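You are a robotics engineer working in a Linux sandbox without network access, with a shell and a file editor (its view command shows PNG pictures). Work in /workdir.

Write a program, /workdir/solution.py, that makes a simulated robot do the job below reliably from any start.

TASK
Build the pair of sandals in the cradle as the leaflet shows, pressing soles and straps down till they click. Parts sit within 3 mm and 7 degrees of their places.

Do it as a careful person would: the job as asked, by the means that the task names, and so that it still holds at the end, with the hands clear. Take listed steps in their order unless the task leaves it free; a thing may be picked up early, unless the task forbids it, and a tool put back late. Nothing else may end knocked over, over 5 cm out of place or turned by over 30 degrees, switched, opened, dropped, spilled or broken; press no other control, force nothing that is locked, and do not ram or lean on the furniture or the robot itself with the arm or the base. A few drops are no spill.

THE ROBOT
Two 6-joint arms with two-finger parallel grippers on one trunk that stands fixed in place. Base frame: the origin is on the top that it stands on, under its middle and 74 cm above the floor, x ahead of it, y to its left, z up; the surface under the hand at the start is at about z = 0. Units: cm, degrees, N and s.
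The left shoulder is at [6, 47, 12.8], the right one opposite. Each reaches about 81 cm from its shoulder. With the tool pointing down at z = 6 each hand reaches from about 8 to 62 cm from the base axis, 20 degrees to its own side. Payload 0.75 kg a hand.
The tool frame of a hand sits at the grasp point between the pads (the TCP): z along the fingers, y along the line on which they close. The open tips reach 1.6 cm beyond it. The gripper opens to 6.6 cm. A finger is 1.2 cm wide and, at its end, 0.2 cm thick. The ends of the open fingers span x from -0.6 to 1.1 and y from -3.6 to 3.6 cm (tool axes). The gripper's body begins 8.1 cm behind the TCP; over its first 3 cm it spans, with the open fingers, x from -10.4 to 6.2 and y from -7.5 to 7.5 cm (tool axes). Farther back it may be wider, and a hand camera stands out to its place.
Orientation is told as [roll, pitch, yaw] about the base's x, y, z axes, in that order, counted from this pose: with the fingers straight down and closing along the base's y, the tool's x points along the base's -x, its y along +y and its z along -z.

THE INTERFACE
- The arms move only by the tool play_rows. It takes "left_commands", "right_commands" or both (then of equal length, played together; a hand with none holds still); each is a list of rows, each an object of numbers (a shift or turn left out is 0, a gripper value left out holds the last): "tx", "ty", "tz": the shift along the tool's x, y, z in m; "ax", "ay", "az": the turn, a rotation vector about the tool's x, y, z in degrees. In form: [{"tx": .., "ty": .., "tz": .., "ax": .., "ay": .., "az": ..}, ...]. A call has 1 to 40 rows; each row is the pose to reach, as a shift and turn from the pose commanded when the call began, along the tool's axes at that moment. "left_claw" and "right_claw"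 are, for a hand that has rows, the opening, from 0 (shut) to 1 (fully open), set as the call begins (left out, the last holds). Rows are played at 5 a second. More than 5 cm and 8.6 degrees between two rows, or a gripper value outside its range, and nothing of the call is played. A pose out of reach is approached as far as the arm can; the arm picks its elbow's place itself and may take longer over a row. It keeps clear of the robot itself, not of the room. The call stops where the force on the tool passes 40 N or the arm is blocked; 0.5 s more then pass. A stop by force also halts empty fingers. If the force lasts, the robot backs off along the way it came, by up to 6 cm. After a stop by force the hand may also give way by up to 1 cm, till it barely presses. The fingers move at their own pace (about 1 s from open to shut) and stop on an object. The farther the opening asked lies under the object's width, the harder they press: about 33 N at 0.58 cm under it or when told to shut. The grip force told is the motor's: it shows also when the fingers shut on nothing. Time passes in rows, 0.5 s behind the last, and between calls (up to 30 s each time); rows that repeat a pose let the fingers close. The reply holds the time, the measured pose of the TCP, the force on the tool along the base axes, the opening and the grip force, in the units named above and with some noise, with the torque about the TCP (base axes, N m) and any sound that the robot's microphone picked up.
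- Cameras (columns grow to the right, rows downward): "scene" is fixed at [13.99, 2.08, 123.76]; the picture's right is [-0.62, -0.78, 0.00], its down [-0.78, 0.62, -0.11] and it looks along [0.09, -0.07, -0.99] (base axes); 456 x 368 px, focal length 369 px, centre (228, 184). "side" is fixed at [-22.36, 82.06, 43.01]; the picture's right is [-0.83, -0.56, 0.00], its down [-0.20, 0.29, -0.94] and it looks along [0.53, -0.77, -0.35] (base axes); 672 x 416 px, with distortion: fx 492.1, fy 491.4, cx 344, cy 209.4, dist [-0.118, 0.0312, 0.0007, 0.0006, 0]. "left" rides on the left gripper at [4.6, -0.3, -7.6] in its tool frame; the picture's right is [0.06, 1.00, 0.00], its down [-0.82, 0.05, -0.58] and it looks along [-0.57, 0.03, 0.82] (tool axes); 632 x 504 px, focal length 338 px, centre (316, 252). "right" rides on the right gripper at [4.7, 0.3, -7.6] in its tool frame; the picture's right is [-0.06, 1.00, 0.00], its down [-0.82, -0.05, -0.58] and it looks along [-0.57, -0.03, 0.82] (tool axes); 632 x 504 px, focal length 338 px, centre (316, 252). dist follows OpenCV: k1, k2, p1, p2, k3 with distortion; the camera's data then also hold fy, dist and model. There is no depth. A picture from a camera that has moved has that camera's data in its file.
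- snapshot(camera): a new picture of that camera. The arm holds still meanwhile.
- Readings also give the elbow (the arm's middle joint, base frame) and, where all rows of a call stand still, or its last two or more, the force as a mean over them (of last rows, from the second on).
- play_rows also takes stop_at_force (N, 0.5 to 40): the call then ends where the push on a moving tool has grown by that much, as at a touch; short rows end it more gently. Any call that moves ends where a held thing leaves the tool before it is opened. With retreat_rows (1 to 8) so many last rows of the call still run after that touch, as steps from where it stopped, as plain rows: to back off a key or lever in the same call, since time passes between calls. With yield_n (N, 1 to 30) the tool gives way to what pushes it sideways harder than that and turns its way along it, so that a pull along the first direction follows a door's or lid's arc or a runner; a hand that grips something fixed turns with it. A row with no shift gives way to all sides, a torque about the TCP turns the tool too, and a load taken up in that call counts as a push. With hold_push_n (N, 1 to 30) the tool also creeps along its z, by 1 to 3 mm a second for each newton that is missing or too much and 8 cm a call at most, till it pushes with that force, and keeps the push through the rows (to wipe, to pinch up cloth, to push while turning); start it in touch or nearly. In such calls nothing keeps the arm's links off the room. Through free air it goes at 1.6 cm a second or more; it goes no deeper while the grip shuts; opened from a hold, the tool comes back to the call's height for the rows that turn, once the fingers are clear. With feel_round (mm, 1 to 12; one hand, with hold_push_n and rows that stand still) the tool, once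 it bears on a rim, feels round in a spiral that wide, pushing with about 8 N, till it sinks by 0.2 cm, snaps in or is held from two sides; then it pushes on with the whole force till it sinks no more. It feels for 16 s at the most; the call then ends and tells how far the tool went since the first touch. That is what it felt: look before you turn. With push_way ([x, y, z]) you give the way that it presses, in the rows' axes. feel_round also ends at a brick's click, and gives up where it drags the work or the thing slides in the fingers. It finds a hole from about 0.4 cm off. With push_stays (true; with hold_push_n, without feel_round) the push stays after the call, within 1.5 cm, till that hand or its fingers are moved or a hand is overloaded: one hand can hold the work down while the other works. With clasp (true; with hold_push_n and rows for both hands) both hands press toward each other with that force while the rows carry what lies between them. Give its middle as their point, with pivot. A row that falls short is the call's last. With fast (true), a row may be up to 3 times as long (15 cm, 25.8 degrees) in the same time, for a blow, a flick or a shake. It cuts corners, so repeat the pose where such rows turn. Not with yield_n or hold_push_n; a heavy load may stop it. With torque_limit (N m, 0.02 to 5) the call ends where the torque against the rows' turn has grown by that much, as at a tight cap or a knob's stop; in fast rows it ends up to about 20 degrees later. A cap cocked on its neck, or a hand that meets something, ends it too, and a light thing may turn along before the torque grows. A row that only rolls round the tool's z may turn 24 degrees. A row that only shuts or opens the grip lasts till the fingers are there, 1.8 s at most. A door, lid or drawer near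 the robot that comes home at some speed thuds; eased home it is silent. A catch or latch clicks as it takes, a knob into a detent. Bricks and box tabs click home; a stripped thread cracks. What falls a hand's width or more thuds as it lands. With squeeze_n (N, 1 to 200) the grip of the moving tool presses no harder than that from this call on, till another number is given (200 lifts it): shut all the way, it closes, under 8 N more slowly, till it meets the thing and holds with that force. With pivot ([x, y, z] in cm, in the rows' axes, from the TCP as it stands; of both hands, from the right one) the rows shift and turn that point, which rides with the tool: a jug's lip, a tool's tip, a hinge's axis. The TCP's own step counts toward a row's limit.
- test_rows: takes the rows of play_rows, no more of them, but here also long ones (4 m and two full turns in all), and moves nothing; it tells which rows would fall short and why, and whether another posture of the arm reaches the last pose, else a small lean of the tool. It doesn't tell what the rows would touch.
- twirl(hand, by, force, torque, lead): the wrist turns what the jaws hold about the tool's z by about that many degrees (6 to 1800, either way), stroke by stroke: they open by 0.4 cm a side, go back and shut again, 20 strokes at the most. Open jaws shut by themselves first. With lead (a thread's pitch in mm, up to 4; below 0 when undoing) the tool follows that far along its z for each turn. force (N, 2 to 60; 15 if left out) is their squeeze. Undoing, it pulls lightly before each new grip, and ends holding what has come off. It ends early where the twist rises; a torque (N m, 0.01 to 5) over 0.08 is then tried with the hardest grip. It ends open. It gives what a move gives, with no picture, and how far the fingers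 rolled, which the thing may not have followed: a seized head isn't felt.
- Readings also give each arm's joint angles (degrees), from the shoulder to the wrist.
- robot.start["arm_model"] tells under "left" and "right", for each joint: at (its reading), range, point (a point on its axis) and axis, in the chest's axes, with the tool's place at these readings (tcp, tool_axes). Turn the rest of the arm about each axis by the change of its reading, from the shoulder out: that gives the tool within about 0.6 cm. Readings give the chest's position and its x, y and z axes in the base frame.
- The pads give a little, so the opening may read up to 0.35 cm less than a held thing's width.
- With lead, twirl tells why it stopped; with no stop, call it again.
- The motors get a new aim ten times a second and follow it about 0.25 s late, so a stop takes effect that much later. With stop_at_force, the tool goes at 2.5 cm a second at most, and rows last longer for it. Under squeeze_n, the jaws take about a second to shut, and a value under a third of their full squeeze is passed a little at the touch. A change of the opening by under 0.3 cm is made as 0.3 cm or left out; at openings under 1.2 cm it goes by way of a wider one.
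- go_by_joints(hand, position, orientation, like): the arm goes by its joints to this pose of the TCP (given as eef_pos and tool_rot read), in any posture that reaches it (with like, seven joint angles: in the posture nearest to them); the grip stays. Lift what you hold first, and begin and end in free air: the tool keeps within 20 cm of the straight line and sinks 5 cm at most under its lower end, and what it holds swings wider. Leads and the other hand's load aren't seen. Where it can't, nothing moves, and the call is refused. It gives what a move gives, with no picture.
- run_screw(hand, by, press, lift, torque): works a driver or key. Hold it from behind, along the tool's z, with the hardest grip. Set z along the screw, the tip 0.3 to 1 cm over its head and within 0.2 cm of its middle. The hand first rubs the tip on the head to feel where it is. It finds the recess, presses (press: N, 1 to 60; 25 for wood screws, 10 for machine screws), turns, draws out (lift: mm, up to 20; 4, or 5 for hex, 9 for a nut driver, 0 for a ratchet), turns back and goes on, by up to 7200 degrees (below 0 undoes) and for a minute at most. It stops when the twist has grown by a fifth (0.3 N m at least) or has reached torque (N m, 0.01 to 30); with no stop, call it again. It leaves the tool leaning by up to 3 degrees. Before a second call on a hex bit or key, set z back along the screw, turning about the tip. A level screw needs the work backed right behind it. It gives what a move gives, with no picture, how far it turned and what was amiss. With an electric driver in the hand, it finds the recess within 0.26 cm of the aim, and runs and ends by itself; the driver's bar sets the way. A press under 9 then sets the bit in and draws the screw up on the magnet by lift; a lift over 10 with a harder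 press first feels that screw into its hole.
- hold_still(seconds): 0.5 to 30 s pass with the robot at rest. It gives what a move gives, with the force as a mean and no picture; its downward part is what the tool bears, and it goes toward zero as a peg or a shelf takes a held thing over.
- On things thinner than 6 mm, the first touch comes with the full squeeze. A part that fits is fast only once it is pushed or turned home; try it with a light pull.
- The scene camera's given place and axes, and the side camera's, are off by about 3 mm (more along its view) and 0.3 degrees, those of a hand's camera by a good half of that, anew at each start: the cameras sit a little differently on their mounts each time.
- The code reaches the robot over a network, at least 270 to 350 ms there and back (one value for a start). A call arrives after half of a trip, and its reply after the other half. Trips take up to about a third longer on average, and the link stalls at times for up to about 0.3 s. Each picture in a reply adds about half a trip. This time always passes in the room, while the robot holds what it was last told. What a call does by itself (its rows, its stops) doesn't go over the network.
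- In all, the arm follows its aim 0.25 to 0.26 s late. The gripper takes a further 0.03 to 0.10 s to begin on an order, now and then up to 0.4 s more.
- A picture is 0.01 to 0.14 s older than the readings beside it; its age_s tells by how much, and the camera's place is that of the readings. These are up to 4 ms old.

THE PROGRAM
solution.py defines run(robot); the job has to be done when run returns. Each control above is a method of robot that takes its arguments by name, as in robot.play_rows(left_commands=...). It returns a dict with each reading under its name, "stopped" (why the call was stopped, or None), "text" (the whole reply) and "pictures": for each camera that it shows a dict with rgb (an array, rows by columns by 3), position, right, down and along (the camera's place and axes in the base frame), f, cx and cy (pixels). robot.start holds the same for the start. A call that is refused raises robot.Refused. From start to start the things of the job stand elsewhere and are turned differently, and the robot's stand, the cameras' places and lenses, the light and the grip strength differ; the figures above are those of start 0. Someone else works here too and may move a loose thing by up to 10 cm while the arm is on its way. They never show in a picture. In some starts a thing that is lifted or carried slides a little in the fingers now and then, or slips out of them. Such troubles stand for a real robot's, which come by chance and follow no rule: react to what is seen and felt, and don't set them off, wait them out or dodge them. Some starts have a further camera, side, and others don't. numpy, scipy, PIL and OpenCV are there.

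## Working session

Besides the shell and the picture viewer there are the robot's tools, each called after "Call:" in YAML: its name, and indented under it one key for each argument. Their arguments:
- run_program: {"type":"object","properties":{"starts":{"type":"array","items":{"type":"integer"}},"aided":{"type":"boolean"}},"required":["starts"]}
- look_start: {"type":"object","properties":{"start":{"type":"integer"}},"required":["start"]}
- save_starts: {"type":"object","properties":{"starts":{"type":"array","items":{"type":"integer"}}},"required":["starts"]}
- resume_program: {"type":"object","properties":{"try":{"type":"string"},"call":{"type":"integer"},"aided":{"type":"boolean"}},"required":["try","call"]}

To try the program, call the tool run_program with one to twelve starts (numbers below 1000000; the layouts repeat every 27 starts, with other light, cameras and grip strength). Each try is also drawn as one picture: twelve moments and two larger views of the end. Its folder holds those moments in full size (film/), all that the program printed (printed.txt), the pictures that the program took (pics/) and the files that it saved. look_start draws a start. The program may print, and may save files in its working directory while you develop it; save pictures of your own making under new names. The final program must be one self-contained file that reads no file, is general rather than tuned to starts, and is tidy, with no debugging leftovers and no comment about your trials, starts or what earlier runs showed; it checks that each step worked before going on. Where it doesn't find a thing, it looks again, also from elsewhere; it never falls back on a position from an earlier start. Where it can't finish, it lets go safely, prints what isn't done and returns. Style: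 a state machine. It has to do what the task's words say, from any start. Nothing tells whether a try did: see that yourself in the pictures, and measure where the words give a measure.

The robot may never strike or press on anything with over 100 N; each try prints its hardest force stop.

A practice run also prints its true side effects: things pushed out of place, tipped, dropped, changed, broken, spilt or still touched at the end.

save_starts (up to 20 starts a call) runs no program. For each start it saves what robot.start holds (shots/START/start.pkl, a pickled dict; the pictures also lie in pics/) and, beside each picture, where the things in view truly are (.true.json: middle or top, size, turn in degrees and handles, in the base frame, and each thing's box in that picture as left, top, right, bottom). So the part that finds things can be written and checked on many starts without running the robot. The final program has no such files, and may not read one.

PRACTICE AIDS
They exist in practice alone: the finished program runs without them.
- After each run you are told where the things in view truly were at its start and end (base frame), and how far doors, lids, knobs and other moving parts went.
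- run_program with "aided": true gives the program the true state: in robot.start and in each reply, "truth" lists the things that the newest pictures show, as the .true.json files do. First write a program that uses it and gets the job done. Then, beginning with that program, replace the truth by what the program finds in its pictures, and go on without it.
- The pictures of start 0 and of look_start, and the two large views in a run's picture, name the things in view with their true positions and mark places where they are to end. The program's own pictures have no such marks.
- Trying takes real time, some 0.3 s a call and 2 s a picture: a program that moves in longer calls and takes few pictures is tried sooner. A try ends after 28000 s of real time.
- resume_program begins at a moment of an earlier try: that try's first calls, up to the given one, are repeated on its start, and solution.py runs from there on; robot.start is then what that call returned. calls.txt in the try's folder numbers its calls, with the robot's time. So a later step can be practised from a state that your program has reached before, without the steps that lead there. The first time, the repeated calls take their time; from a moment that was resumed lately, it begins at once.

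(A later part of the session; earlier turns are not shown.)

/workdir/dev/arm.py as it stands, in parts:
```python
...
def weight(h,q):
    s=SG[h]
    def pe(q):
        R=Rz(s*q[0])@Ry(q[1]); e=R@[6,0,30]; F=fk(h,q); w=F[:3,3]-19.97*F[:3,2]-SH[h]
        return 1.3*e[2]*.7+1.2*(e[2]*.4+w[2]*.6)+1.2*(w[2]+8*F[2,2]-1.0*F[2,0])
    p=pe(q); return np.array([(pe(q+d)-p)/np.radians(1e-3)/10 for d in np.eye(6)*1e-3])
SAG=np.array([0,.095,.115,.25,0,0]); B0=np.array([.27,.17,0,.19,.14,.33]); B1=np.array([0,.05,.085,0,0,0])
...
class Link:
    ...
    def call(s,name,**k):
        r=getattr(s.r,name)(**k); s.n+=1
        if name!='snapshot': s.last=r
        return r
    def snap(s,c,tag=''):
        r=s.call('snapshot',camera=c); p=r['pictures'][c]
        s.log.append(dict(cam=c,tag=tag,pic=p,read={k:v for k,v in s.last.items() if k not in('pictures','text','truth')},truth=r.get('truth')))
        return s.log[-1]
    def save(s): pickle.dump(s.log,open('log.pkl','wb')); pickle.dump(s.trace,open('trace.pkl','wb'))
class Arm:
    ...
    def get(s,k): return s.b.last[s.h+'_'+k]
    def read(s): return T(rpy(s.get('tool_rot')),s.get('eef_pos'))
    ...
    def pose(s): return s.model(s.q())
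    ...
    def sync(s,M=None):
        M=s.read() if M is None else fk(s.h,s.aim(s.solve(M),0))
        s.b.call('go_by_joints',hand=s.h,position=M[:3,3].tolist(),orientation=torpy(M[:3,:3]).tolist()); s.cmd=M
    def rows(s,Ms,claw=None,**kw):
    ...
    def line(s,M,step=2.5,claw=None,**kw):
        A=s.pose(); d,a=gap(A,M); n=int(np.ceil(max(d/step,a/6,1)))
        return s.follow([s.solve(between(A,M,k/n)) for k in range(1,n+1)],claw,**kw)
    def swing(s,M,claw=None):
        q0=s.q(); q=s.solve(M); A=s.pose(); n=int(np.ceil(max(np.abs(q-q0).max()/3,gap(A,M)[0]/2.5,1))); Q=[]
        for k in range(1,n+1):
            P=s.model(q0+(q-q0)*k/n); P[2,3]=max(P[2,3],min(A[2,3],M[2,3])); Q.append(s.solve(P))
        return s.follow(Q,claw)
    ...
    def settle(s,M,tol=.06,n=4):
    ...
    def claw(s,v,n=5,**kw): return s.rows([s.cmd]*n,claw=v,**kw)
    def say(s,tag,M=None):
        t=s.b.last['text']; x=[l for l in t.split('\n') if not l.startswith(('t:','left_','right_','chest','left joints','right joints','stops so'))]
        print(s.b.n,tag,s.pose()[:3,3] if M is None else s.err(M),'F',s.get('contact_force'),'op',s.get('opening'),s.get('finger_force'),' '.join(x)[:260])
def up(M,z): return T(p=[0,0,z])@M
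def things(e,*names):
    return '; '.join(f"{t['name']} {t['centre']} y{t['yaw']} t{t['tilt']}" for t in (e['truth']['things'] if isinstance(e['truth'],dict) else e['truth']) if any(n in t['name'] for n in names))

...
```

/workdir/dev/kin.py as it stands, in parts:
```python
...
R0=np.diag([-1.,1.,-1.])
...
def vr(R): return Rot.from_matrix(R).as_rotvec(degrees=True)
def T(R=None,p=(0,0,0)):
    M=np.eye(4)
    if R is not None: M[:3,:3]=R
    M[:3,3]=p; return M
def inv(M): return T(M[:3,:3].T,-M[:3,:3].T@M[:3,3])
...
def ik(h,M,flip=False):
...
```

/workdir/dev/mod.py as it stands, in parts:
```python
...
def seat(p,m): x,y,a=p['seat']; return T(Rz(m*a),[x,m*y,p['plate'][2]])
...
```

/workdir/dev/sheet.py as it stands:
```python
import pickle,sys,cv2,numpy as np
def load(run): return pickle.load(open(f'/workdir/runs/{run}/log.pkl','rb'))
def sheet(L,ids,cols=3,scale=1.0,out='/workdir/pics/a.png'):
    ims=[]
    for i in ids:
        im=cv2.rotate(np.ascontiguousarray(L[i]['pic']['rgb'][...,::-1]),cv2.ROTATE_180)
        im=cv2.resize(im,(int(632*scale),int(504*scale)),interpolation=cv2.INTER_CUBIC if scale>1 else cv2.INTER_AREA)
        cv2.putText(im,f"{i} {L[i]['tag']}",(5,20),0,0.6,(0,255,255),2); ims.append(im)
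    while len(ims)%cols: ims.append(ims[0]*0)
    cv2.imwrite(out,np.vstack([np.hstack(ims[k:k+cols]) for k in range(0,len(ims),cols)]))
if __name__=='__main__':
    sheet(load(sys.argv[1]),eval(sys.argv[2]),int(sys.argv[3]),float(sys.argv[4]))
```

Call:
resume_program:
  try: "010_start0"
  call: 144
  aided: true

```text
start 0: the program crashed; ended at 287 s after 29 calls; force stops 0; side effects: none; picture: runs/011_start0/film.png
truly, at the start (base frame, cm): left outsole middle [25.0, 8.5, 0.8], turned -3.0 degrees; heel cushion middle [22.3, 42.5, 0.8], turned -6.0 degrees; right outsole middle [21.1, -24.1, 0.8], turned 175.0 degrees; heel cushion middle [24.3, -63.4, 0.8], turned -152.0 degrees; left cork midsole middle [24.4, 19.6, 0.9], turned 5.0 degrees; left footbed middle [13.8, 29.2, 0.4], turned -4.0 degrees; heel strap middle [1.5, 28.0, 0.9], turned 0.0 degrees; ankle strap middle [56.3, 38.8, 0.8], turned 138.0 degrees; middle strap middle [50.5, 21.3, 0.8], turned 147.0 degrees; toe strap middle [29.3, 32.6, 0.8], turned 53.0 degrees; right cork midsole middle [25.4, -36.2, 0.9], turned -5.0 degrees; right footbed middle [26.4, -49.3, 0.4], turned 5.0 degrees; heel strap middle [41.2, -57.1, 0.9], turned 57.0 degrees; ankle strap middle [43.3, -15.0, 0.8], turned -165.0 degrees; middle strap middle [51.7, -47.8, 0.8], turned 104.0 degrees; toe strap middle [31.5, -50.3, 1.5], turned 58.0 degrees
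truly, at the end (base frame, cm): left outsole middle [27.2, -2.5, 2.0], turned 0.0 degrees; heel cushion middle [21.0, -2.5, 3.4], turned -8.0 degrees; right outsole middle [21.1, -24.1, 0.8], turned 175.0 degrees; heel cushion middle [24.3, -63.4, 0.8], turned -152.0 degrees; left cork midsole middle [27.2, -2.5, 3.0], turned 0.0 degrees; left footbed middle [27.2, -2.5, 3.9], turned 0.0 degrees; heel strap middle [1.5, 28.0, 0.9], turned 0.0 degrees; ankle strap middle [56.3, 38.8, 0.8], turned 138.0 degrees; middle strap middle [50.5, 21.3, 0.8], turned 147.0 degrees; toe strap middle [29.3, 32.6, 0.8], turned 53.0 degrees; right cork midsole middle [25.4, -36.2, 0.9], turned -5.0 degrees; right footbed middle [26.4, -49.3, 0.4], turned 5.0 degrees; heel strap middle [41.2, -57.1, 0.9], turned 57.0 degrees; ankle strap middle [43.3, -15.0, 0.8], turned -165.0 degrees; middle strap middle [51.7, -47.8, 0.8], turned 104.0 degrees; toe strap middle [31.5, -50.3, 1.5], turned 58.0 degrees
4 push 30 [ 0.07 -0.01 -0.03 -1.05 -0.58 -0.1 ] F [-2.4, 9.1, 33.3] op 0.0 26.4 heard: snap
left footbed [27.3, -2.4, 3.9] y0.0 t0
10 push 10 [ 0.03  0.09 -0.05 -0.22 -0.13 -0.03] F [2.5, -1.6, 11.0] op 0.0 25.9 
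left footbed [27.3, -2.4, 3.9] y0.0 t0
12 push 20 [ 0.02  0.08 -0.06 -0.8  -0.66 -0.06] F [-0.7, 4.2, 22.3] op 0.0 25.3 
left footbed [27.3, -2.4, 3.9] y0.0 t0
14 push 30 [ 0.01  0.07 -0.06 -1.19 -0.87 -0.08] F [-3.0, 6.8, 32.0] op 0.0 26.0 
left footbed [27.2, -2.5, 3.9] y0.0 t0
20 push 10 [-0.02  0.02 -0.01 -0.17 -0.25 -0.05] F [0.9, -1.7, 11.9] op 0.0 25.4 
left footbed [27.2, -2.5, 3.9] y0.0 t0
22 push 20 [-0.03  0.03 -0.01 -0.66 -0.47 -0.06] F [-3.5, 5.8, 21.5] op 0.0 26.5 
left footbed [27.2, -2.5, 3.9] y0.0 t0
24 push 30 [-0.04 -0.   -0.01 -1.06 -0.48 -0.06] F [-3.9, 8.8, 32.1] op 0.0 26.2 
left footbed [27.2, -2.5, 3.9] y1.0 t0
Traceback (most recent call last):
  File "solution.py", line 20, in run
    V=look(put(S,[0,0,-3]),19,az,el-14); R.line(up(V,2)); b.snap('right','close')
                                         ~~~~~~^^^^^^^^^
  File "/workdir/dev/arm.py", line 60, in line
    return s.follow([s.solve(between(A,M,k/n)) for k in range(1,n+1)],claw,**kw)
           ~~~~~~~~^^^^^^^^^^^^^^^^^^^^^^^^^^^^^^^^^^^^^^^^^^^^^^^^^^^^^^^^^^^^^
  File "/workdir/dev/arm.py", line 54, in follow
    r=s.rows(Ms[:40],claw,**kw); Ms=Ms[40:]
  File "/workdir/dev/arm.py", line 43, in rows
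    D=inv(s.cmd)@M; out.append(dict(zip(('tx','ty','tz','ax','ay','az'),map(float,np.r_[D[:3,3]/100,vr(D[:3,:3])]))))
      ~~~^^^^^^^
  File "/workdir/dev/kin.py", line 10, in inv
    def inv(M): return T(M[:3,:3].T,-M[:3,:3].T@M[:3,3])
                         ~^^^^^^^
TypeError: 'NoneType' object is not subscriptable
```

```bash
cd /workdir; tail -9 runs/011_start0/calls.txt; cat > /tmp/t.py <<'E'
import sys,pickle; sys.path.insert(0,'/workdir/dev')
from arm import *
from mod import seat
P,objs,_=pickle.load(open('/workdir/dev/ba4.pkl','rb')); O={o['n']:o['M'] for o in objs}
S=O['cradle']@seat(P,1)
for n,x in (('toe',5.17),('middle',2.24),('ankle',-.68)):
    M=O[n]
    if M[2,0]>0: M=M@T(Rz(180))
    print(n,M[:3,0],M[:3,2])
    for beta in (40,50,60):
      for roll in (0,180):
        G=T(Ry(-beta)@R0@Rz(roll),[0,0,3])@T(p=[0,0,-1.3])
        print(beta,roll,ik('left',M@G),ik('left',S@T(p=[x,0,1.2])@G))
M=O['heel']; print(M)
for beta in (-20,0,20):
  for roll in (0,180):
    G=T(Ry(-beta)@R0@Rz(roll),[0,0,4.4])@T(p=[0,0,-1.3]); print(beta,roll,(M@G)[:3,2],ik('left',M@G),ik('left',S@T(p=[-3.95,0,1.2])@G))
E
python3 /tmp/t.py
```

```text
165 269.4 s snapshot
166 272.3 s play_rows
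167 272.6 s snapshot
168 275.6 s play_rows
169 275.9 s snapshot
170 277.4 s play_rows
171 278.5 s go_by_joints
172 280.5 s play_rows
173 287.2 s play_rows
toe [ 0.  0. -1.] [-0.89 -0.45 -0.  ]
40 0 [ 70.34   8.84 145.56 -64.59  57.34 -30.63] [ 75.57  37.97  73.84 -43.69  64.28  93.86]
40 180 [ 70.34   8.84 145.56 -64.59  57.34 149.37] [ 75.57  37.97  73.84 -43.69  64.28 -86.14]
50 0 [ 63.93   2.63 145.23 -57.3   49.8  -44.14] [ 78.45  39.07  77.28 -55.93  64.94 104.32]
50 180 [ 63.93   2.63 145.23 -57.3   49.8  135.86] [ 78.45  39.07  77.28 -55.93  64.94 -75.68]
60 0 [ 56.51  -1.61 143.92 -45.84  43.78 -61.31] [ 80.84  41.34  79.56 -67.29  67.91 113.93]
60 180 [ 56.51  -1.61 143.92 -45.84  43.78 118.69] [ 80.84  41.34  79.56 -67.29  67.91 -66.07]
middle [ 0.  0. -1.] [ 0.06 -1.   -0.  ]
40 0 None [ 78.79  36.71  76.15 -43.81  65.59  97.04]
40 180 None [ 78.79  36.71  76.15 -43.81  65.59 -82.96]
50 0 None [ 81.75  38.15  79.01 -55.48  66.92 106.86]
50 180 None [ 81.75  38.15  79.01 -55.48  66.92 -73.14]
60 0 [ 39.28  58.16  40.11 -22.05 102.22 -47.98] [ 84.17  40.68  80.84 -66.21  70.29 115.75]
60 180 [ 39.28  58.16  40.11 -22.05 102.22 132.02] [ 84.17  40.68  80.84 -66.21  70.29 -64.25]
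ankle [ 0.  0. -1.] [-0.99 -0.15 -0.  ]
40 0 [  17.4    22.92  119.03 -113.6    21.44  -47.5 ] [ 82.08  35.78  77.82 -43.7   67.13  99.99]
40 180 [  17.4    22.92  119.03 -113.6    21.44  132.5 ] [ 82.08  35.78  77.82 -43.7   67.13 -80.01]
50 0 [ 15.68  22.16 112.87 -64.36  17.   -97.65] [ 85.09  37.54  80.15 -54.8   69.05 109.16]
50 180 [ 15.68  22.16 112.87 -64.36  17.    82.35] [ 85.09  37.54  80.15 -54.8   69.05 -70.84]
60 0 [  13.93   23.41  105.21  -26.21   25.63 -136.37] [ 87.54  40.31  81.55 -64.94  72.76 117.33]
60 180 [ 13.93  23.41 105.21 -26.21  25.63  43.63] [ 87.54  40.31  81.55 -64.94  72.76 -62.67]
[[ 0.71  0.   -0.71  4.8 ]
 [-0.    1.    0.   28.06]
 [ 0.71 -0.    0.71  0.38]
 [ 0.    0.    0.    1.  ]]
-20 0 [ 0.42 -0.   -0.91] [125.23  -8.86 142.26 -22.87  63.48 138.5 ] [63.6  44.72 51.38 17.85 92.97 63.03]
-20 180 [ 0.42 -0.   -0.91] [125.23  -8.86 142.26 -22.87  63.48 -41.5 ] [  63.6    44.72   51.38   17.85   92.97 -116.97]
0 0 [ 0.71 -0.   -0.71] [135.75   5.   137.04 -30.78  75.75 153.77] [70.74 36.92 63.04  0.   80.04 70.67]
0 180 [ 0.71 -0.   -0.71] [135.75   5.   137.04 -30.78  75.75 -26.23] [  70.74   36.92   63.04    0.     80.04 -109.33]
20 0 [ 0.91 -0.   -0.42] [141.35  20.24 131.48 -34.67  87.91 162.84] [ 78.56  33.29  71.93 -20.66  71.79  84.5 ]
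20 180 [ 0.91 -0.   -0.42] [141.35  20.24 131.48 -34.67  87.91 -17.16] [ 78.56  33.29  71.93 -20.66  71.79 -95.5 ]
```

```bash
cd /workdir; cat > solution.py <<'E'
import sys,pickle; sys.path.insert(0,'/workdir/dev')
from arm import *
from mod import seat
def run(robot):
    P,objs,_=pickle.load(open('/workdir/dev/ba4.pkl','rb')); O={o['n']:o['M'] for o in objs}; X,mounts=pickle.load(open('/workdir/dev/cal0.pkl','rb'))
    b=Link(robot); L=Arm(b,'left',X['left']); R=Arm(b,'right',X['right'])
    try:
        S=O['cradle']@seat(P,1); SL=np.reshape(P['slots'],(4,4))
        L.sync(T(R0,[30,30,24]))
        def strap(name,k,beta,roll,zg,sq,H0):
            M=O[name]
            if M[2,0]>0: M=M@T(Rz(180))
            G=T(Ry(-beta)@R0@Rz(roll),[-.1,0,zg])@T(p=[-.28,0,-1.3]); back=lambda M,d:M@T(p=[0,0,-d])
            L.swing(up(M@G,12),claw=1); L.line(up(M@G,2.2),1.5); print(things(b.snap('left','pre'),name)); print(L.settle(up(M@G,2.2))); L.line(M@G,.4); L.say('at',M@G)
            L.claw(0,8,squeeze_n=sq); L.say('shut',M@G); H=inv(L.pose())@M; H[1,3]=0
            L.line(up(M@G,12),1.5); L.say('lift'); print(things(b.snap('left','held'),name))
            D=S@T(p=[SL[k,0],SL[k,1],2.33])@inv(H); L.swing(up(D,10)); L.line(up(D,1.2),1.); print(L.settle(up(D,1.2))); L.say('over',up(D,1.2)); print(things(b.snap('left','over'),name)); b.snap('right','over')
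            for z in(0,-.5,-1,-1.5):
                L.line(up(D,z),.3); L.say('down %.1f'%z,D)
                if L.get('contact_force')[2]>12: break
            print(things(b.snap('right','pushed'),name)); b.snap('left','pushed')
            D=L.pose(); L.line(D); L.claw(1); L.say('open',D); L.line(back(D,5),1.5); print(things(b.snap('right','free'),name)); L.line(up(back(D,5),5))
            D=S@T(R0,[SL[k,0]+.28,SL[k,1],2.33+H0+1.8]); L.swing(up(D,4),claw=0); L.claw(0,squeeze_n=200); L.line(up(D,0),1.)
            for f in (10,20,30):
                r=L.rows([L.cmd]*12,hold_push_n=f); L.say('push %d'%f,D)
            print(things(b.snap('right','pressed'),name))
            L.cmd=L.read(); L.rows([up(L.cmd,z) for z in (2,4,6,8)]); L.sync(up(D,10))
        strap('toe',3,42,180,2.6,15,4.0)
    finally: b.save()
E
```

```text
(no output)
```

Call:
resume_program:
  try: "011_start0"
  call: 173
  aided: true

```text
start 0: the program crashed; ended at 370 s after 35 calls; force stops 0; side effects: none; picture: runs/012_start0/film.png
truly, at the start (base frame, cm): left outsole middle [25.0, 8.5, 0.8], turned -3.0 degrees; heel cushion middle [22.3, 42.5, 0.8], turned -6.0 degrees; right outsole middle [21.1, -24.1, 0.8], turned 175.0 degrees; heel cushion middle [24.3, -63.4, 0.8], turned -152.0 degrees; left cork midsole middle [24.4, 19.6, 0.9], turned 5.0 degrees; left footbed middle [13.8, 29.2, 0.4], turned -4.0 degrees; heel strap middle [1.5, 28.0, 0.9], turned 0.0 degrees; ankle strap middle [56.3, 38.8, 0.8], turned 138.0 degrees; middle strap middle [50.5, 21.3, 0.8], turned 147.0 degrees; toe strap middle [29.3, 32.6, 0.8], turned 53.0 degrees; right cork midsole middle [25.4, -36.2, 0.9], turned -5.0 degrees; right footbed middle [26.4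, -49.3, 0.4], turned 5.0 degrees; heel strap middle [41.2, -57.1, 0.9], turned 57.0 degrees; ankle strap middle [43.3, -15.0, 0.8], turned -165.0 degrees; middle strap middle [51.7, -47.8, 0.8], turned 104.0 degrees; toe strap middle [31.5, -50.3, 1.5], turned 58.0 degrees
truly, at the end (base frame, cm): left outsole middle [27.2, -2.4, 2.0], turned 0.0 degrees; heel cushion middle [21.0, -2.4, 3.4], turned -5.0 degrees; right outsole middle [21.1, -24.1, 0.8], turned 175.0 degrees; heel cushion middle [24.3, -63.4, 0.8], turned -152.0 degrees; left cork midsole middle [27.2, -2.4, 3.0], turned 0.0 degrees; left footbed middle [27.2, -2.4, 3.9], turned 1.0 degrees; heel strap middle [1.5, 28.0, 0.9], turned 0.0 degrees; ankle strap middle [56.3, 38.8, 0.8], turned 138.0 degrees; middle strap middle [50.5, 21.3, 0.8], turned 147.0 degrees; toe strap middle [26.4, -7.3, 3.4], turned 72.0 degrees; right cork midsole middle [25.4, -36.2, 0.9], turned -5.0 degrees; right footbed middle [26.4, -49.3, 0.4], turned 5.0 degrees; heel strap middle [41.2, -57.1, 0.9], turned 57.0 degrees; ankle strap middle [43.3, -15.0, 0.8], turned -165.0 degrees; middle strap middle [51.7, -47.8, 0.8], turned 104.0 degrees; toe strap middle [31.5, -50.3, 1.5], turned 58.0 degrees
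.07  0.02 -0.17  0.09  0.  ] F [1.9, -0.1, 3.4] op 6.6 0.1 
6 shut [ 0.05 -0.05 -0.06 -0.12  0.01 -0.2 ] F [0.6, -0.1, 1.7] op 5.41 12.9 
7 lift [28.12 32.03 13.84] F [1.4, -0.4, -3.2] op 5.41 12.1 
toe strap [29.2, 32.6, 12.7] y49.0 t90; toe strap [31.5, -50.3, 1.5] y58.0 t90
[0.1  0.22 0.08 0.05 0.05]
14 over [-0.01 -0.03  0.03 -0.2   0.13  0.18] F [0.9, -0.6, -5.3] op 5.37 15.7 
toe strap [32.4, -2.6, 6.5] y-179.0 t1; toe strap [31.5, -50.3, 1.5] y58.0 t90
17 down 0.0 [ 0.02 -0.22  0.96 -0.3  -0.57 -0.27] F [-0.7, 1.2, 9.1] op 5.37 15.6 
18 down -0.5 [ 0.11 -0.3   0.77 -0.48 -1.17 -0.39] F [-2.5, 2.2, 11.6] op 5.37 15.8 
19 down -1.0 [ 0.14 -0.32  0.75 -0.83 -1.48 -0.44] F [-2.6, 1.9, 14.5] op 5.37 15.9 
toe strap [32.6, -3.0, 6.2] y-179.0 t2; toe strap [31.5, -50.3, 1.5] y58.0 t90
23 open [-0.07  0.1  -0.28  0.34  0.32  0.34] F [-1.7, 5.8, 2.0] op 6.56 0.1 
toe strap [32.5, -3.2, 5.9] y177.0 t8; toe strap [31.5, -50.3, 1.5] y58.0 t90
31 push 10 [ 0.02 -0.02  0.33 -1.81 -0.9  -0.16] F [1.7, -7.2, 10.8] op 0.0 25.6 
32 push 20 [ 0.07 -0.71  0.08 -4.27 -2.   -0.35] F [2.4, -6.1, 16.7] op 0.0 25.5 
33 push 30 [ 0.06 -1.89 -0.64 -7.42 -3.3  -0.73] F [1.1, -8.9, 28.0] op 0.0 26.3 
toe strap [32.8, -4.6, 4.7] y-178.0 t29; toe strap [31.5, -50.3, 1.5] y58.0 t90
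Traceback (most recent call last):
  File "solution.py", line 28, in run
    strap('toe',3,42,180,2.6,15,4.0)
    ~~~~~^^^^^^^^^^^^^^^^^^^^^^^^^^^
  File "solution.py", line 27, in strap
    L.cmd=L.read(); L.rows([up(L.cmd,z) for z in (2,4,6,8)]); L.sync(up(D,10))
                                                              ~~~~~~^^^^^^^^^^
  File "/workdir/dev/arm.py", line 38, in sync
    M=s.read() if M is None else fk(s.h,s.aim(s.solve(M),0))
                                        ~~~~~^^^^^^^^^^^^^^
  File "/workdir/dev/arm.py", line 36, in aim
    def aim(s,q,way): G=weight(s.h,q); return q+SAG*G+way*(B0+B1*np.abs(G))*.9
                        ~~~~~~^^^^^^^
  File "/workdir/dev/arm.py", line 10, in weight
    p=pe(q); return np.array([(pe(q+d)-p)/np.radians(1e-3)/10 for d in np.eye(6)*1e-3])
  File "/workdir/dev/arm.py", line 8, in pe
    R=Rz(s*q[0])@Ry(q[1]); e=R@[6,0,30]; F=fk(h,q); w=F[:3,3]-19.97*F[:3,2]-SH[h]
           ~^^^
TypeError: 'NoneType' object is not subscriptable
```

```bash
cd /workdir; python3 dev/sheet.py 012_start0 "[0,1,2,3,4,5,6,7]" 3 0.75
```

```text
(no output)
```

View /workdir/pics/a.png

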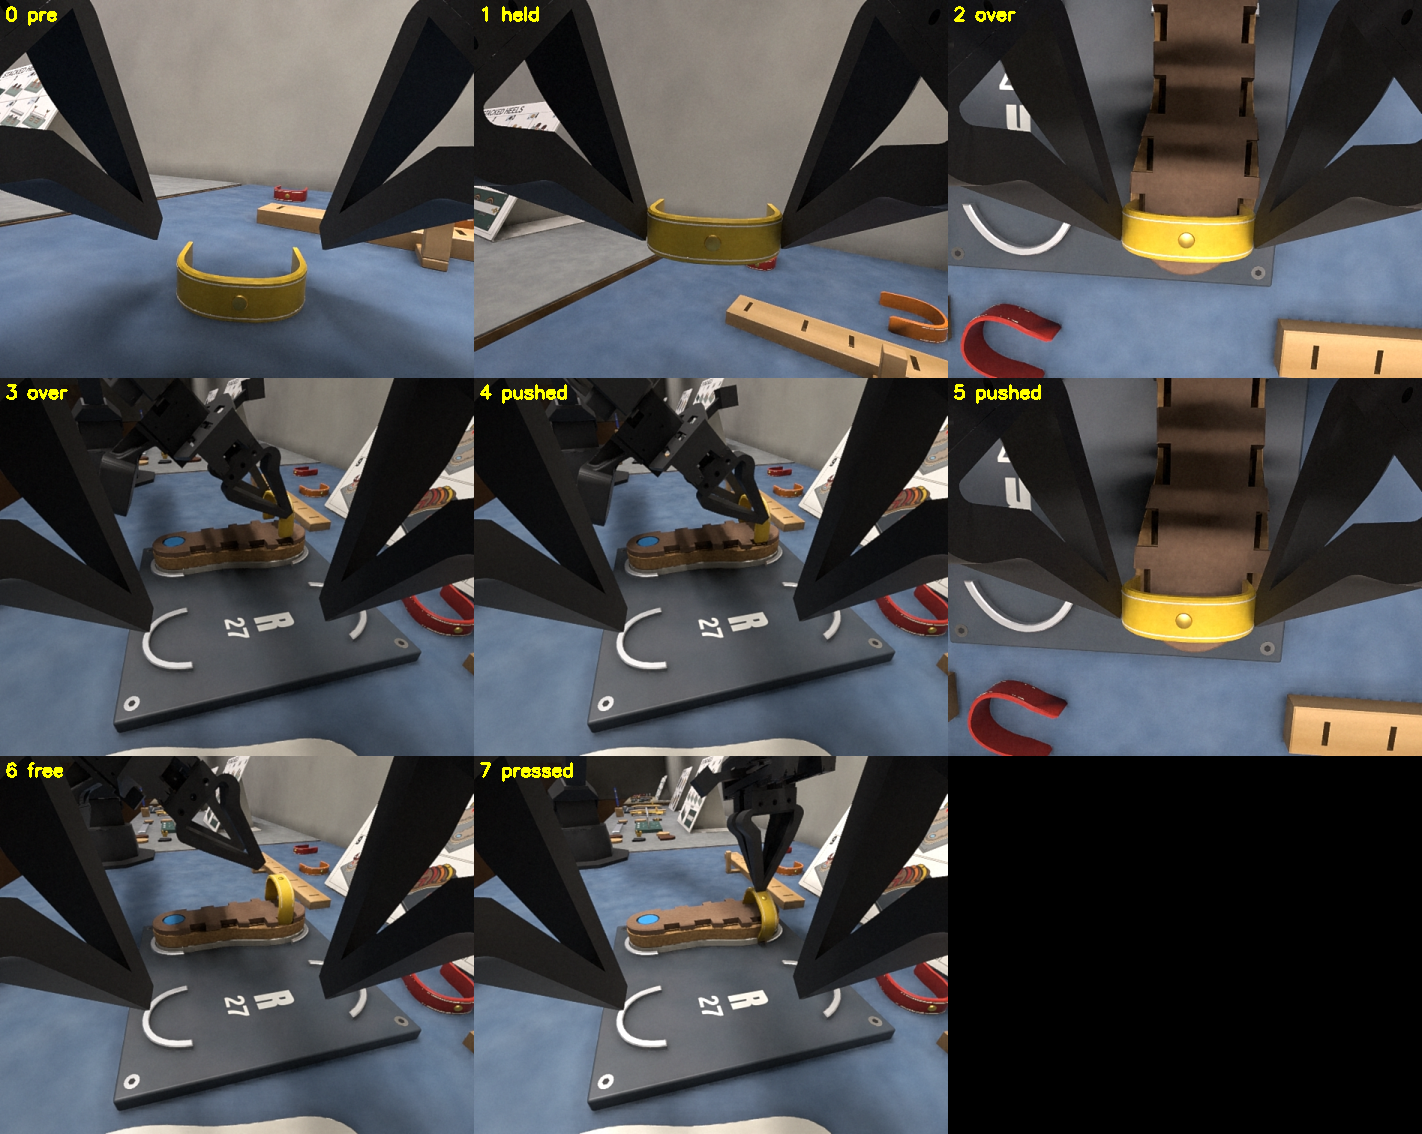

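```bash
cd /workdir; cat > /tmp/t.py <<'E'
import sys,pickle; sys.path.insert(0,'/workdir/dev')
from arm import *
np.set_printoptions(formatter={'float':lambda x:'%5.2f'%x})
for run in ('008_start0','012_start0'):
  Tr=pickle.load(open(f'runs/{run}/trace.pkl','rb')); pq=None
  for i,(h,k,qt,way,c,q) in enumerate(Tr):
    if h=='left' and pq is not None and (k=='s' or (i+1<len(Tr) and Tr[i+1][1]=='s') or Tr[i-1][1]=='s'):
        G=weight(h,q)
        print(i,k,'dc',np.clip(c-pc,-9,9),'dq',np.clip(q-pq,-9,9),'c-q-sag',c-q-SAG*G,'err',q-qt)
    if h=='left': pq=q; pc=c
E
python3 /tmp/t.py
```

```text
4 f dc [-0.49  2.09  1.52  0.34 -3.60 -0.59] dq [ 0.02  2.04  1.53  0.20 -3.62 -0.14] c-q-sag [-0.36  0.65  0.57  0.04 -0.34 -0.22] err [ 0.12 -0.03 -0.19  0.13  0.22 -0.07]
5 s dc [-0.12  0.00  0.19 -0.31 -0.22  0.00] dq [-0.28  0.06  0.17 -0.21 -0.30 -0.27] c-q-sag [-0.20  0.59  0.59 -0.06 -0.25  0.05] err [-0.16  0.03 -0.02 -0.08 -0.09 -0.35]
6 s dc [ 0.55  0.00 -0.00 -0.00  0.00  0.53] dq [ 0.04  0.19 -0.02  0.02  0.05  0.23] c-q-sag [ 0.31  0.40  0.61 -0.07 -0.30  0.35] err [-0.12  0.22 -0.04 -0.06 -0.04 -0.11]
7 s dc [ 0.12 -1.11 -0.00 -0.00  0.00  0.00] dq [ 0.09  0.00  0.02  0.06  0.11  0.16] c-q-sag [ 0.34 -0.71  0.59 -0.14 -0.41  0.19] err [-0.02  0.22 -0.02 -0.00  0.07  0.05]
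8 s dc [ 0.00 -0.22 -0.00  0.00  0.00  0.00] dq [ 0.00 -0.37  0.14  0.02 -0.30 -0.00] c-q-sag [ 0.34 -0.56  0.45 -0.15 -0.11  0.19] err [-0.02 -0.15  0.12  0.02 -0.24  0.04]
9 f dc [-0.07  2.15  0.29 -0.03 -1.07 -0.53] dq [ 0.01  0.95  0.19 -0.19 -1.00 -0.01] c-q-sag [ 0.25  0.64  0.54  0.00 -0.18 -0.33] err [-0.01 -0.01 -0.17 -0.17  0.05  0.03]
12 f dc [-0.49  2.40  6.33  0.33 -8.09 -0.57] dq [-0.06  2.83  5.20  0.39 -8.13 -0.18] c-q-sag [-0.30  0.51  0.46 -0.00  0.12 -0.17] err [ 0.06  0.25 -0.04  0.17 -0.25 -0.13]
13 s dc [-0.06 -1.37  0.00 -0.31  0.23  0.00] dq [-0.02  0.03  0.08 -0.46  0.27 -0.00] c-q-sag [-0.35 -0.89  0.39  0.15  0.08 -0.17] err [ 0.04  0.29  0.04 -0.29  0.02 -0.13]
14 s dc [ 0.00 -0.29  0.00  0.27 -0.00 -0.00] dq [-0.03 -0.04 -0.06  0.26  0.29 -0.10] c-q-sag [-0.32 -1.14  0.44  0.17 -0.21 -0.07] err [ 0.01  0.25 -0.02 -0.03  0.31 -0.23]
15 s dc [ 0.00 -0.25  0.00 -0.00 -0.20  0.00] dq [-0.03  0.03 -0.21 -0.00  0.18 -0.03] c-q-sag [-0.28 -1.41  0.65  0.17 -0.59 -0.04] err [-0.02  0.27 -0.22 -0.03  0.49 -0.25]
16 s dc [ 0.00 -0.27  0.22 -0.00 -0.49  0.53] dq [ 0.02 -0.57  0.18  0.18 -0.72  0.08] c-q-sag [-0.30 -1.12  0.70 -0.01 -0.36  0.41] err [ 0.00 -0.30 -0.04  0.15 -0.23 -0.17]
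17 f dc [ 0.06  2.81  0.59 -0.31 -0.99  0.06] dq [-0.01  0.69  0.91 -0.32 -1.29  0.15] c-q-sag [-0.24  1.01  0.37  0.01 -0.06  0.32] err [-0.01 -0.25  0.06 -0.18 -0.07 -0.03]
24 f dc [ 0.49  2.73  1.68  0.34 -4.39  0.01] dq [ 0.03  2.82  1.61  0.02 -4.34  0.25] c-q-sag [ 0.26  0.41  0.44  0.29 -0.05  0.02] err [-0.01  0.08 -0.10 -0.11 -0.08  0.27]
25 s dc [ 0.00 -0.87  0.10  0.11  0.00 -0.53] dq [ 0.01  0.05  0.03  0.12 -0.04 -0.07] c-q-sag [ 0.24 -0.52  0.51  0.28 -0.00 -0.44] err [ 0.00  0.13 -0.07  0.01 -0.12  0.21]
26 s dc [ 0.00 -0.13  0.07  0.00  0.23 -0.00] dq [-0.02 -0.04  0.14  0.07  0.04 -0.16] c-q-sag [ 0.26 -0.61  0.44  0.21  0.18 -0.28] err [-0.02  0.09  0.07  0.08 -0.08  0.04]
27 s dc [ 0.00 -0.09 -0.78  0.00  0.00  0.00] dq [-0.05 -0.11  0.05  0.22 -0.09 -0.28] c-q-sag [ 0.30 -0.60 -0.39 -0.01  0.27  0.00] err [-0.06 -0.02  0.12  0.30 -0.17 -0.24]
28 s dc [ 0.06  0.00 -0.12 -0.42  0.17 -0.00] dq [ 0.01 -0.16 -0.23 -0.25  0.31 -0.03] c-q-sag [ 0.36 -0.44 -0.28 -0.18  0.12  0.03] err [-0.06 -0.18 -0.11  0.05  0.15 -0.27]
29 f dc [-0.06  2.17  1.27 -0.04 -1.99  0.54] dq [-0.01  1.13  0.50 -0.16 -1.80 -0.03] c-q-sag [ 0.31  0.61  0.47 -0.06 -0.07  0.60] err [-0.07 -0.12 -0.14 -0.11 -0.06 -0.30]
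32 f dc [ 0.00  2.12  6.81 -0.01 -8.29 -0.56] dq [ 0.03  2.06  5.96  0.03 -8.34 -0.02] c-q-sag [ 0.38  0.96  0.20 -0.19  0.08 -0.41] err [-0.14 -0.20  0.23  0.02 -0.21  0.11]
33 s dc [ 0.14  0.20 -0.78  0.00  0.23  0.00] dq [ 0.13  0.28  0.04 -0.00 -0.00 -0.28] c-q-sag [ 0.39  0.88 -0.61 -0.19  0.31 -0.13] err [-0.01  0.08  0.27  0.02 -0.21 -0.16]
34 s dc [ 0.00 -1.57 -0.27 -0.00  0.21  0.00] dq [ 0.07  0.05 -0.93 -0.17  0.73  0.02] c-q-sag [ 0.32 -0.73  0.06 -0.02 -0.21 -0.15] err [ 0.06  0.13 -0.67 -0.15  0.52 -0.14]
35 s dc [-0.57 -0.13  0.95  0.31 -0.41  0.00] dq [ 0.01  0.01  0.56  0.23 -0.60  0.05] c-q-sag [-0.26 -0.87  0.45  0.05 -0.02 -0.20] err [ 0.07  0.14 -0.11  0.08 -0.08 -0.10]
36 s dc [-0.07 -0.14  0.11 -0.00  0.00 -0.00] dq [-0.06 -0.10  0.15 -0.00 -0.04 -0.16] c-q-sag [-0.26 -0.91  0.42  0.05  0.02 -0.04] err [ 0.00  0.03  0.04  0.08 -0.12 -0.26]
37 f dc [ 0.02  2.22  0.88 -0.31 -1.52  0.60] dq [ 0.02  0.12  0.27 -0.03 -0.62  0.42] c-q-sag [-0.27  1.19  1.03 -0.23 -0.88  0.15] err [ 0.02 -0.44 -0.60  0.05  0.75  0.15]
5 f dc [ 0.00  4.48  9.00 -3.57 -9.00  9.00] dq [ 0.06  4.61  9.00 -3.36 -9.00  9.00] c-q-sag [ 0.29  0.62  0.77 -0.38 -0.19  0.66] err [-0.04  0.13 -0.35  0.21  0.06 -0.37]
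6 s dc [ 0.00 -1.34  0.35 -0.21  0.00  0.37] dq [-0.00 -0.04  0.61 -0.26 -0.30  0.46] c-q-sag [ 0.29 -0.68  0.51 -0.33  0.11  0.57] err [-0.05  0.08  0.26 -0.05 -0.24  0.09]
7 s dc [ 0.00 -0.08 -1.11  0.00  0.23 -0.00] dq [ 0.04 -0.01 -0.27 -0.26  0.22  0.24] c-q-sag [ 0.25 -0.76 -0.33 -0.07  0.12  0.33] err [-0.01  0.08 -0.01 -0.31 -0.01  0.33]
8 s dc [ 0.00 -0.08 -0.00  0.52  0.00 -0.90] dq [-0.01 -0.07 -0.14  0.48  0.06 -0.24] c-q-sag [ 0.26 -0.76 -0.20 -0.04  0.06 -0.33] err [-0.02  0.01 -0.14  0.17  0.05  0.10]
9 f dc [-0.00  2.41  1.56 -0.85 -1.42  1.87] dq [ 0.18  0.36  0.24 -0.97 -0.63  0.64] c-q-sag [ 0.09  1.29  1.12  0.08 -0.74  0.89] err [ 0.16 -0.54 -0.70 -0.25  0.61 -0.59]
```

```bash
cd /workdir; cat > solution.py <<'E'
import sys,pickle; sys.path.insert(0,'/workdir/dev')
from arm import *
def run(robot):
    b=Link(robot); L=Arm(b,'left'); log=[]
    def rec(tag): log.append((tag,ik('left',L.cmd),L.q(),L.cmd.copy(),L.read(),b.last['t']))
    M=T(Ry(-42)@R0@Rz(180),[31,0,14])
    L.sync(T(R0,[32,40,24])); L.swing(up(M,5)); L.line(M,1.)
    for i in range(10): b.call('hold_still',seconds=.5); rec('still')
    for i in range(12): L.rows([L.cmd]); rec('row1')
    for i in range(12): L.rows([L.cmd]*6); rec('row6')
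    for step,n in ((.5,2),(.125,8),(.03,34)):
        for k in range(5):
            L.line(up(M,6),2.); L.line(up(M,3),1.); rec('top%d'%n)
            for j in range(3): C=L.cmd; L.rows([up(C,-(i+1)/n) for i in range(n)]); rec('down%d'%n)
    pickle.dump(log,open('log.pkl','wb'))
E
cat > /tmp/t.py <<'E'
import sys,pickle; sys.path.insert(0,'/workdir/dev')
from arm import *
np.set_printoptions(formatter={'float':lambda x:'%5.2f'%x})
for tag,c,q,C,M,t in pickle.load(open(f'runs/{sys.argv[1]}/log.pkl','rb')):
    print('%7s'%tag,c-q,M[:3,3]-C[:3,3],vr(M[:3,:3]@C[:3,:3].T))
E
```

```text
(no output)
```

Call:
run_program:
  starts: [0]

```text
start 0: the program ran to its end; ended at 274 s after 112 calls; force stops 0; side effects: none; picture: runs/013_start0/film.png
truly, at the start (base frame, cm): left outsole middle [25.0, 8.5, 0.8], turned -3.0 degrees; heel cushion middle [22.3, 42.5, 0.8], turned -6.0 degrees; right outsole middle [21.1, -24.1, 0.8], turned 175.0 degrees; heel cushion middle [24.3, -63.4, 0.8], turned -152.0 degrees; left cork midsole middle [24.4, 19.6, 0.9], turned 5.0 degrees; left footbed middle [13.8, 29.2, 0.4], turned -4.0 degrees; heel strap middle [1.5, 28.0, 0.9], turned 0.0 degrees; ankle strap middle [56.3, 38.8, 0.8], turned 138.0 degrees; middle strap middle [50.5, 21.3, 0.8], turned 147.0 degrees; toe strap middle [29.3, 32.6, 0.8], turned 53.0 degrees; right cork midsole middle [25.4, -36.2, 0.9], turned -5.0 degrees; right footbed middle [26.4, -49.3, 0.4], turned 5.0 degrees; heel strap middle [41.2, -57.1, 0.9], turned 57.0 degrees; ankle strap middle [43.3, -15.0, 0.8], turned -165.0 degrees; middle strap middle [51.7, -47.8, 0.8], turned 104.0 degrees; toe strap middle [31.5, -50.3, 1.5], turned 58.0 degrees
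truly, at the end (base frame, cm): left outsole middle [25.0, 8.5, 0.8], turned -3.0 degrees; heel cushion middle [22.3, 42.5, 0.8], turned -6.0 degrees; right outsole middle [21.1, -24.1, 0.8], turned 175.0 degrees; heel cushion middle [24.3, -63.4, 0.8], turned -152.0 degrees; left cork midsole middle [24.4, 19.6, 0.9], turned 5.0 degrees; left footbed middle [13.8, 29.2, 0.4], turned -4.0 degrees; heel strap middle [1.5, 28.0, 0.9], turned 0.0 degrees; ankle strap middle [56.3, 38.8, 0.8], turned 138.0 degrees; middle strap middle [50.5, 21.3, 0.8], turned 147.0 degrees; toe strap middle [29.3, 32.6, 0.8], turned 53.0 degrees; right cork midsole middle [25.4, -36.2, 0.9], turned -5.0 degrees; right footbed middle [26.4, -49.3, 0.4], turned 5.0 degrees; heel strap middle [41.2, -57.1, 0.9], turned 57.0 degrees; ankle strap middle [43.3, -15.0, 0.8], turned -165.0 degrees; middle strap middle [51.7, -47.8, 0.8], turned 104.0 degrees; toe strap middle [31.5, -50.3, 1.5], turned 58.0 degrees
```

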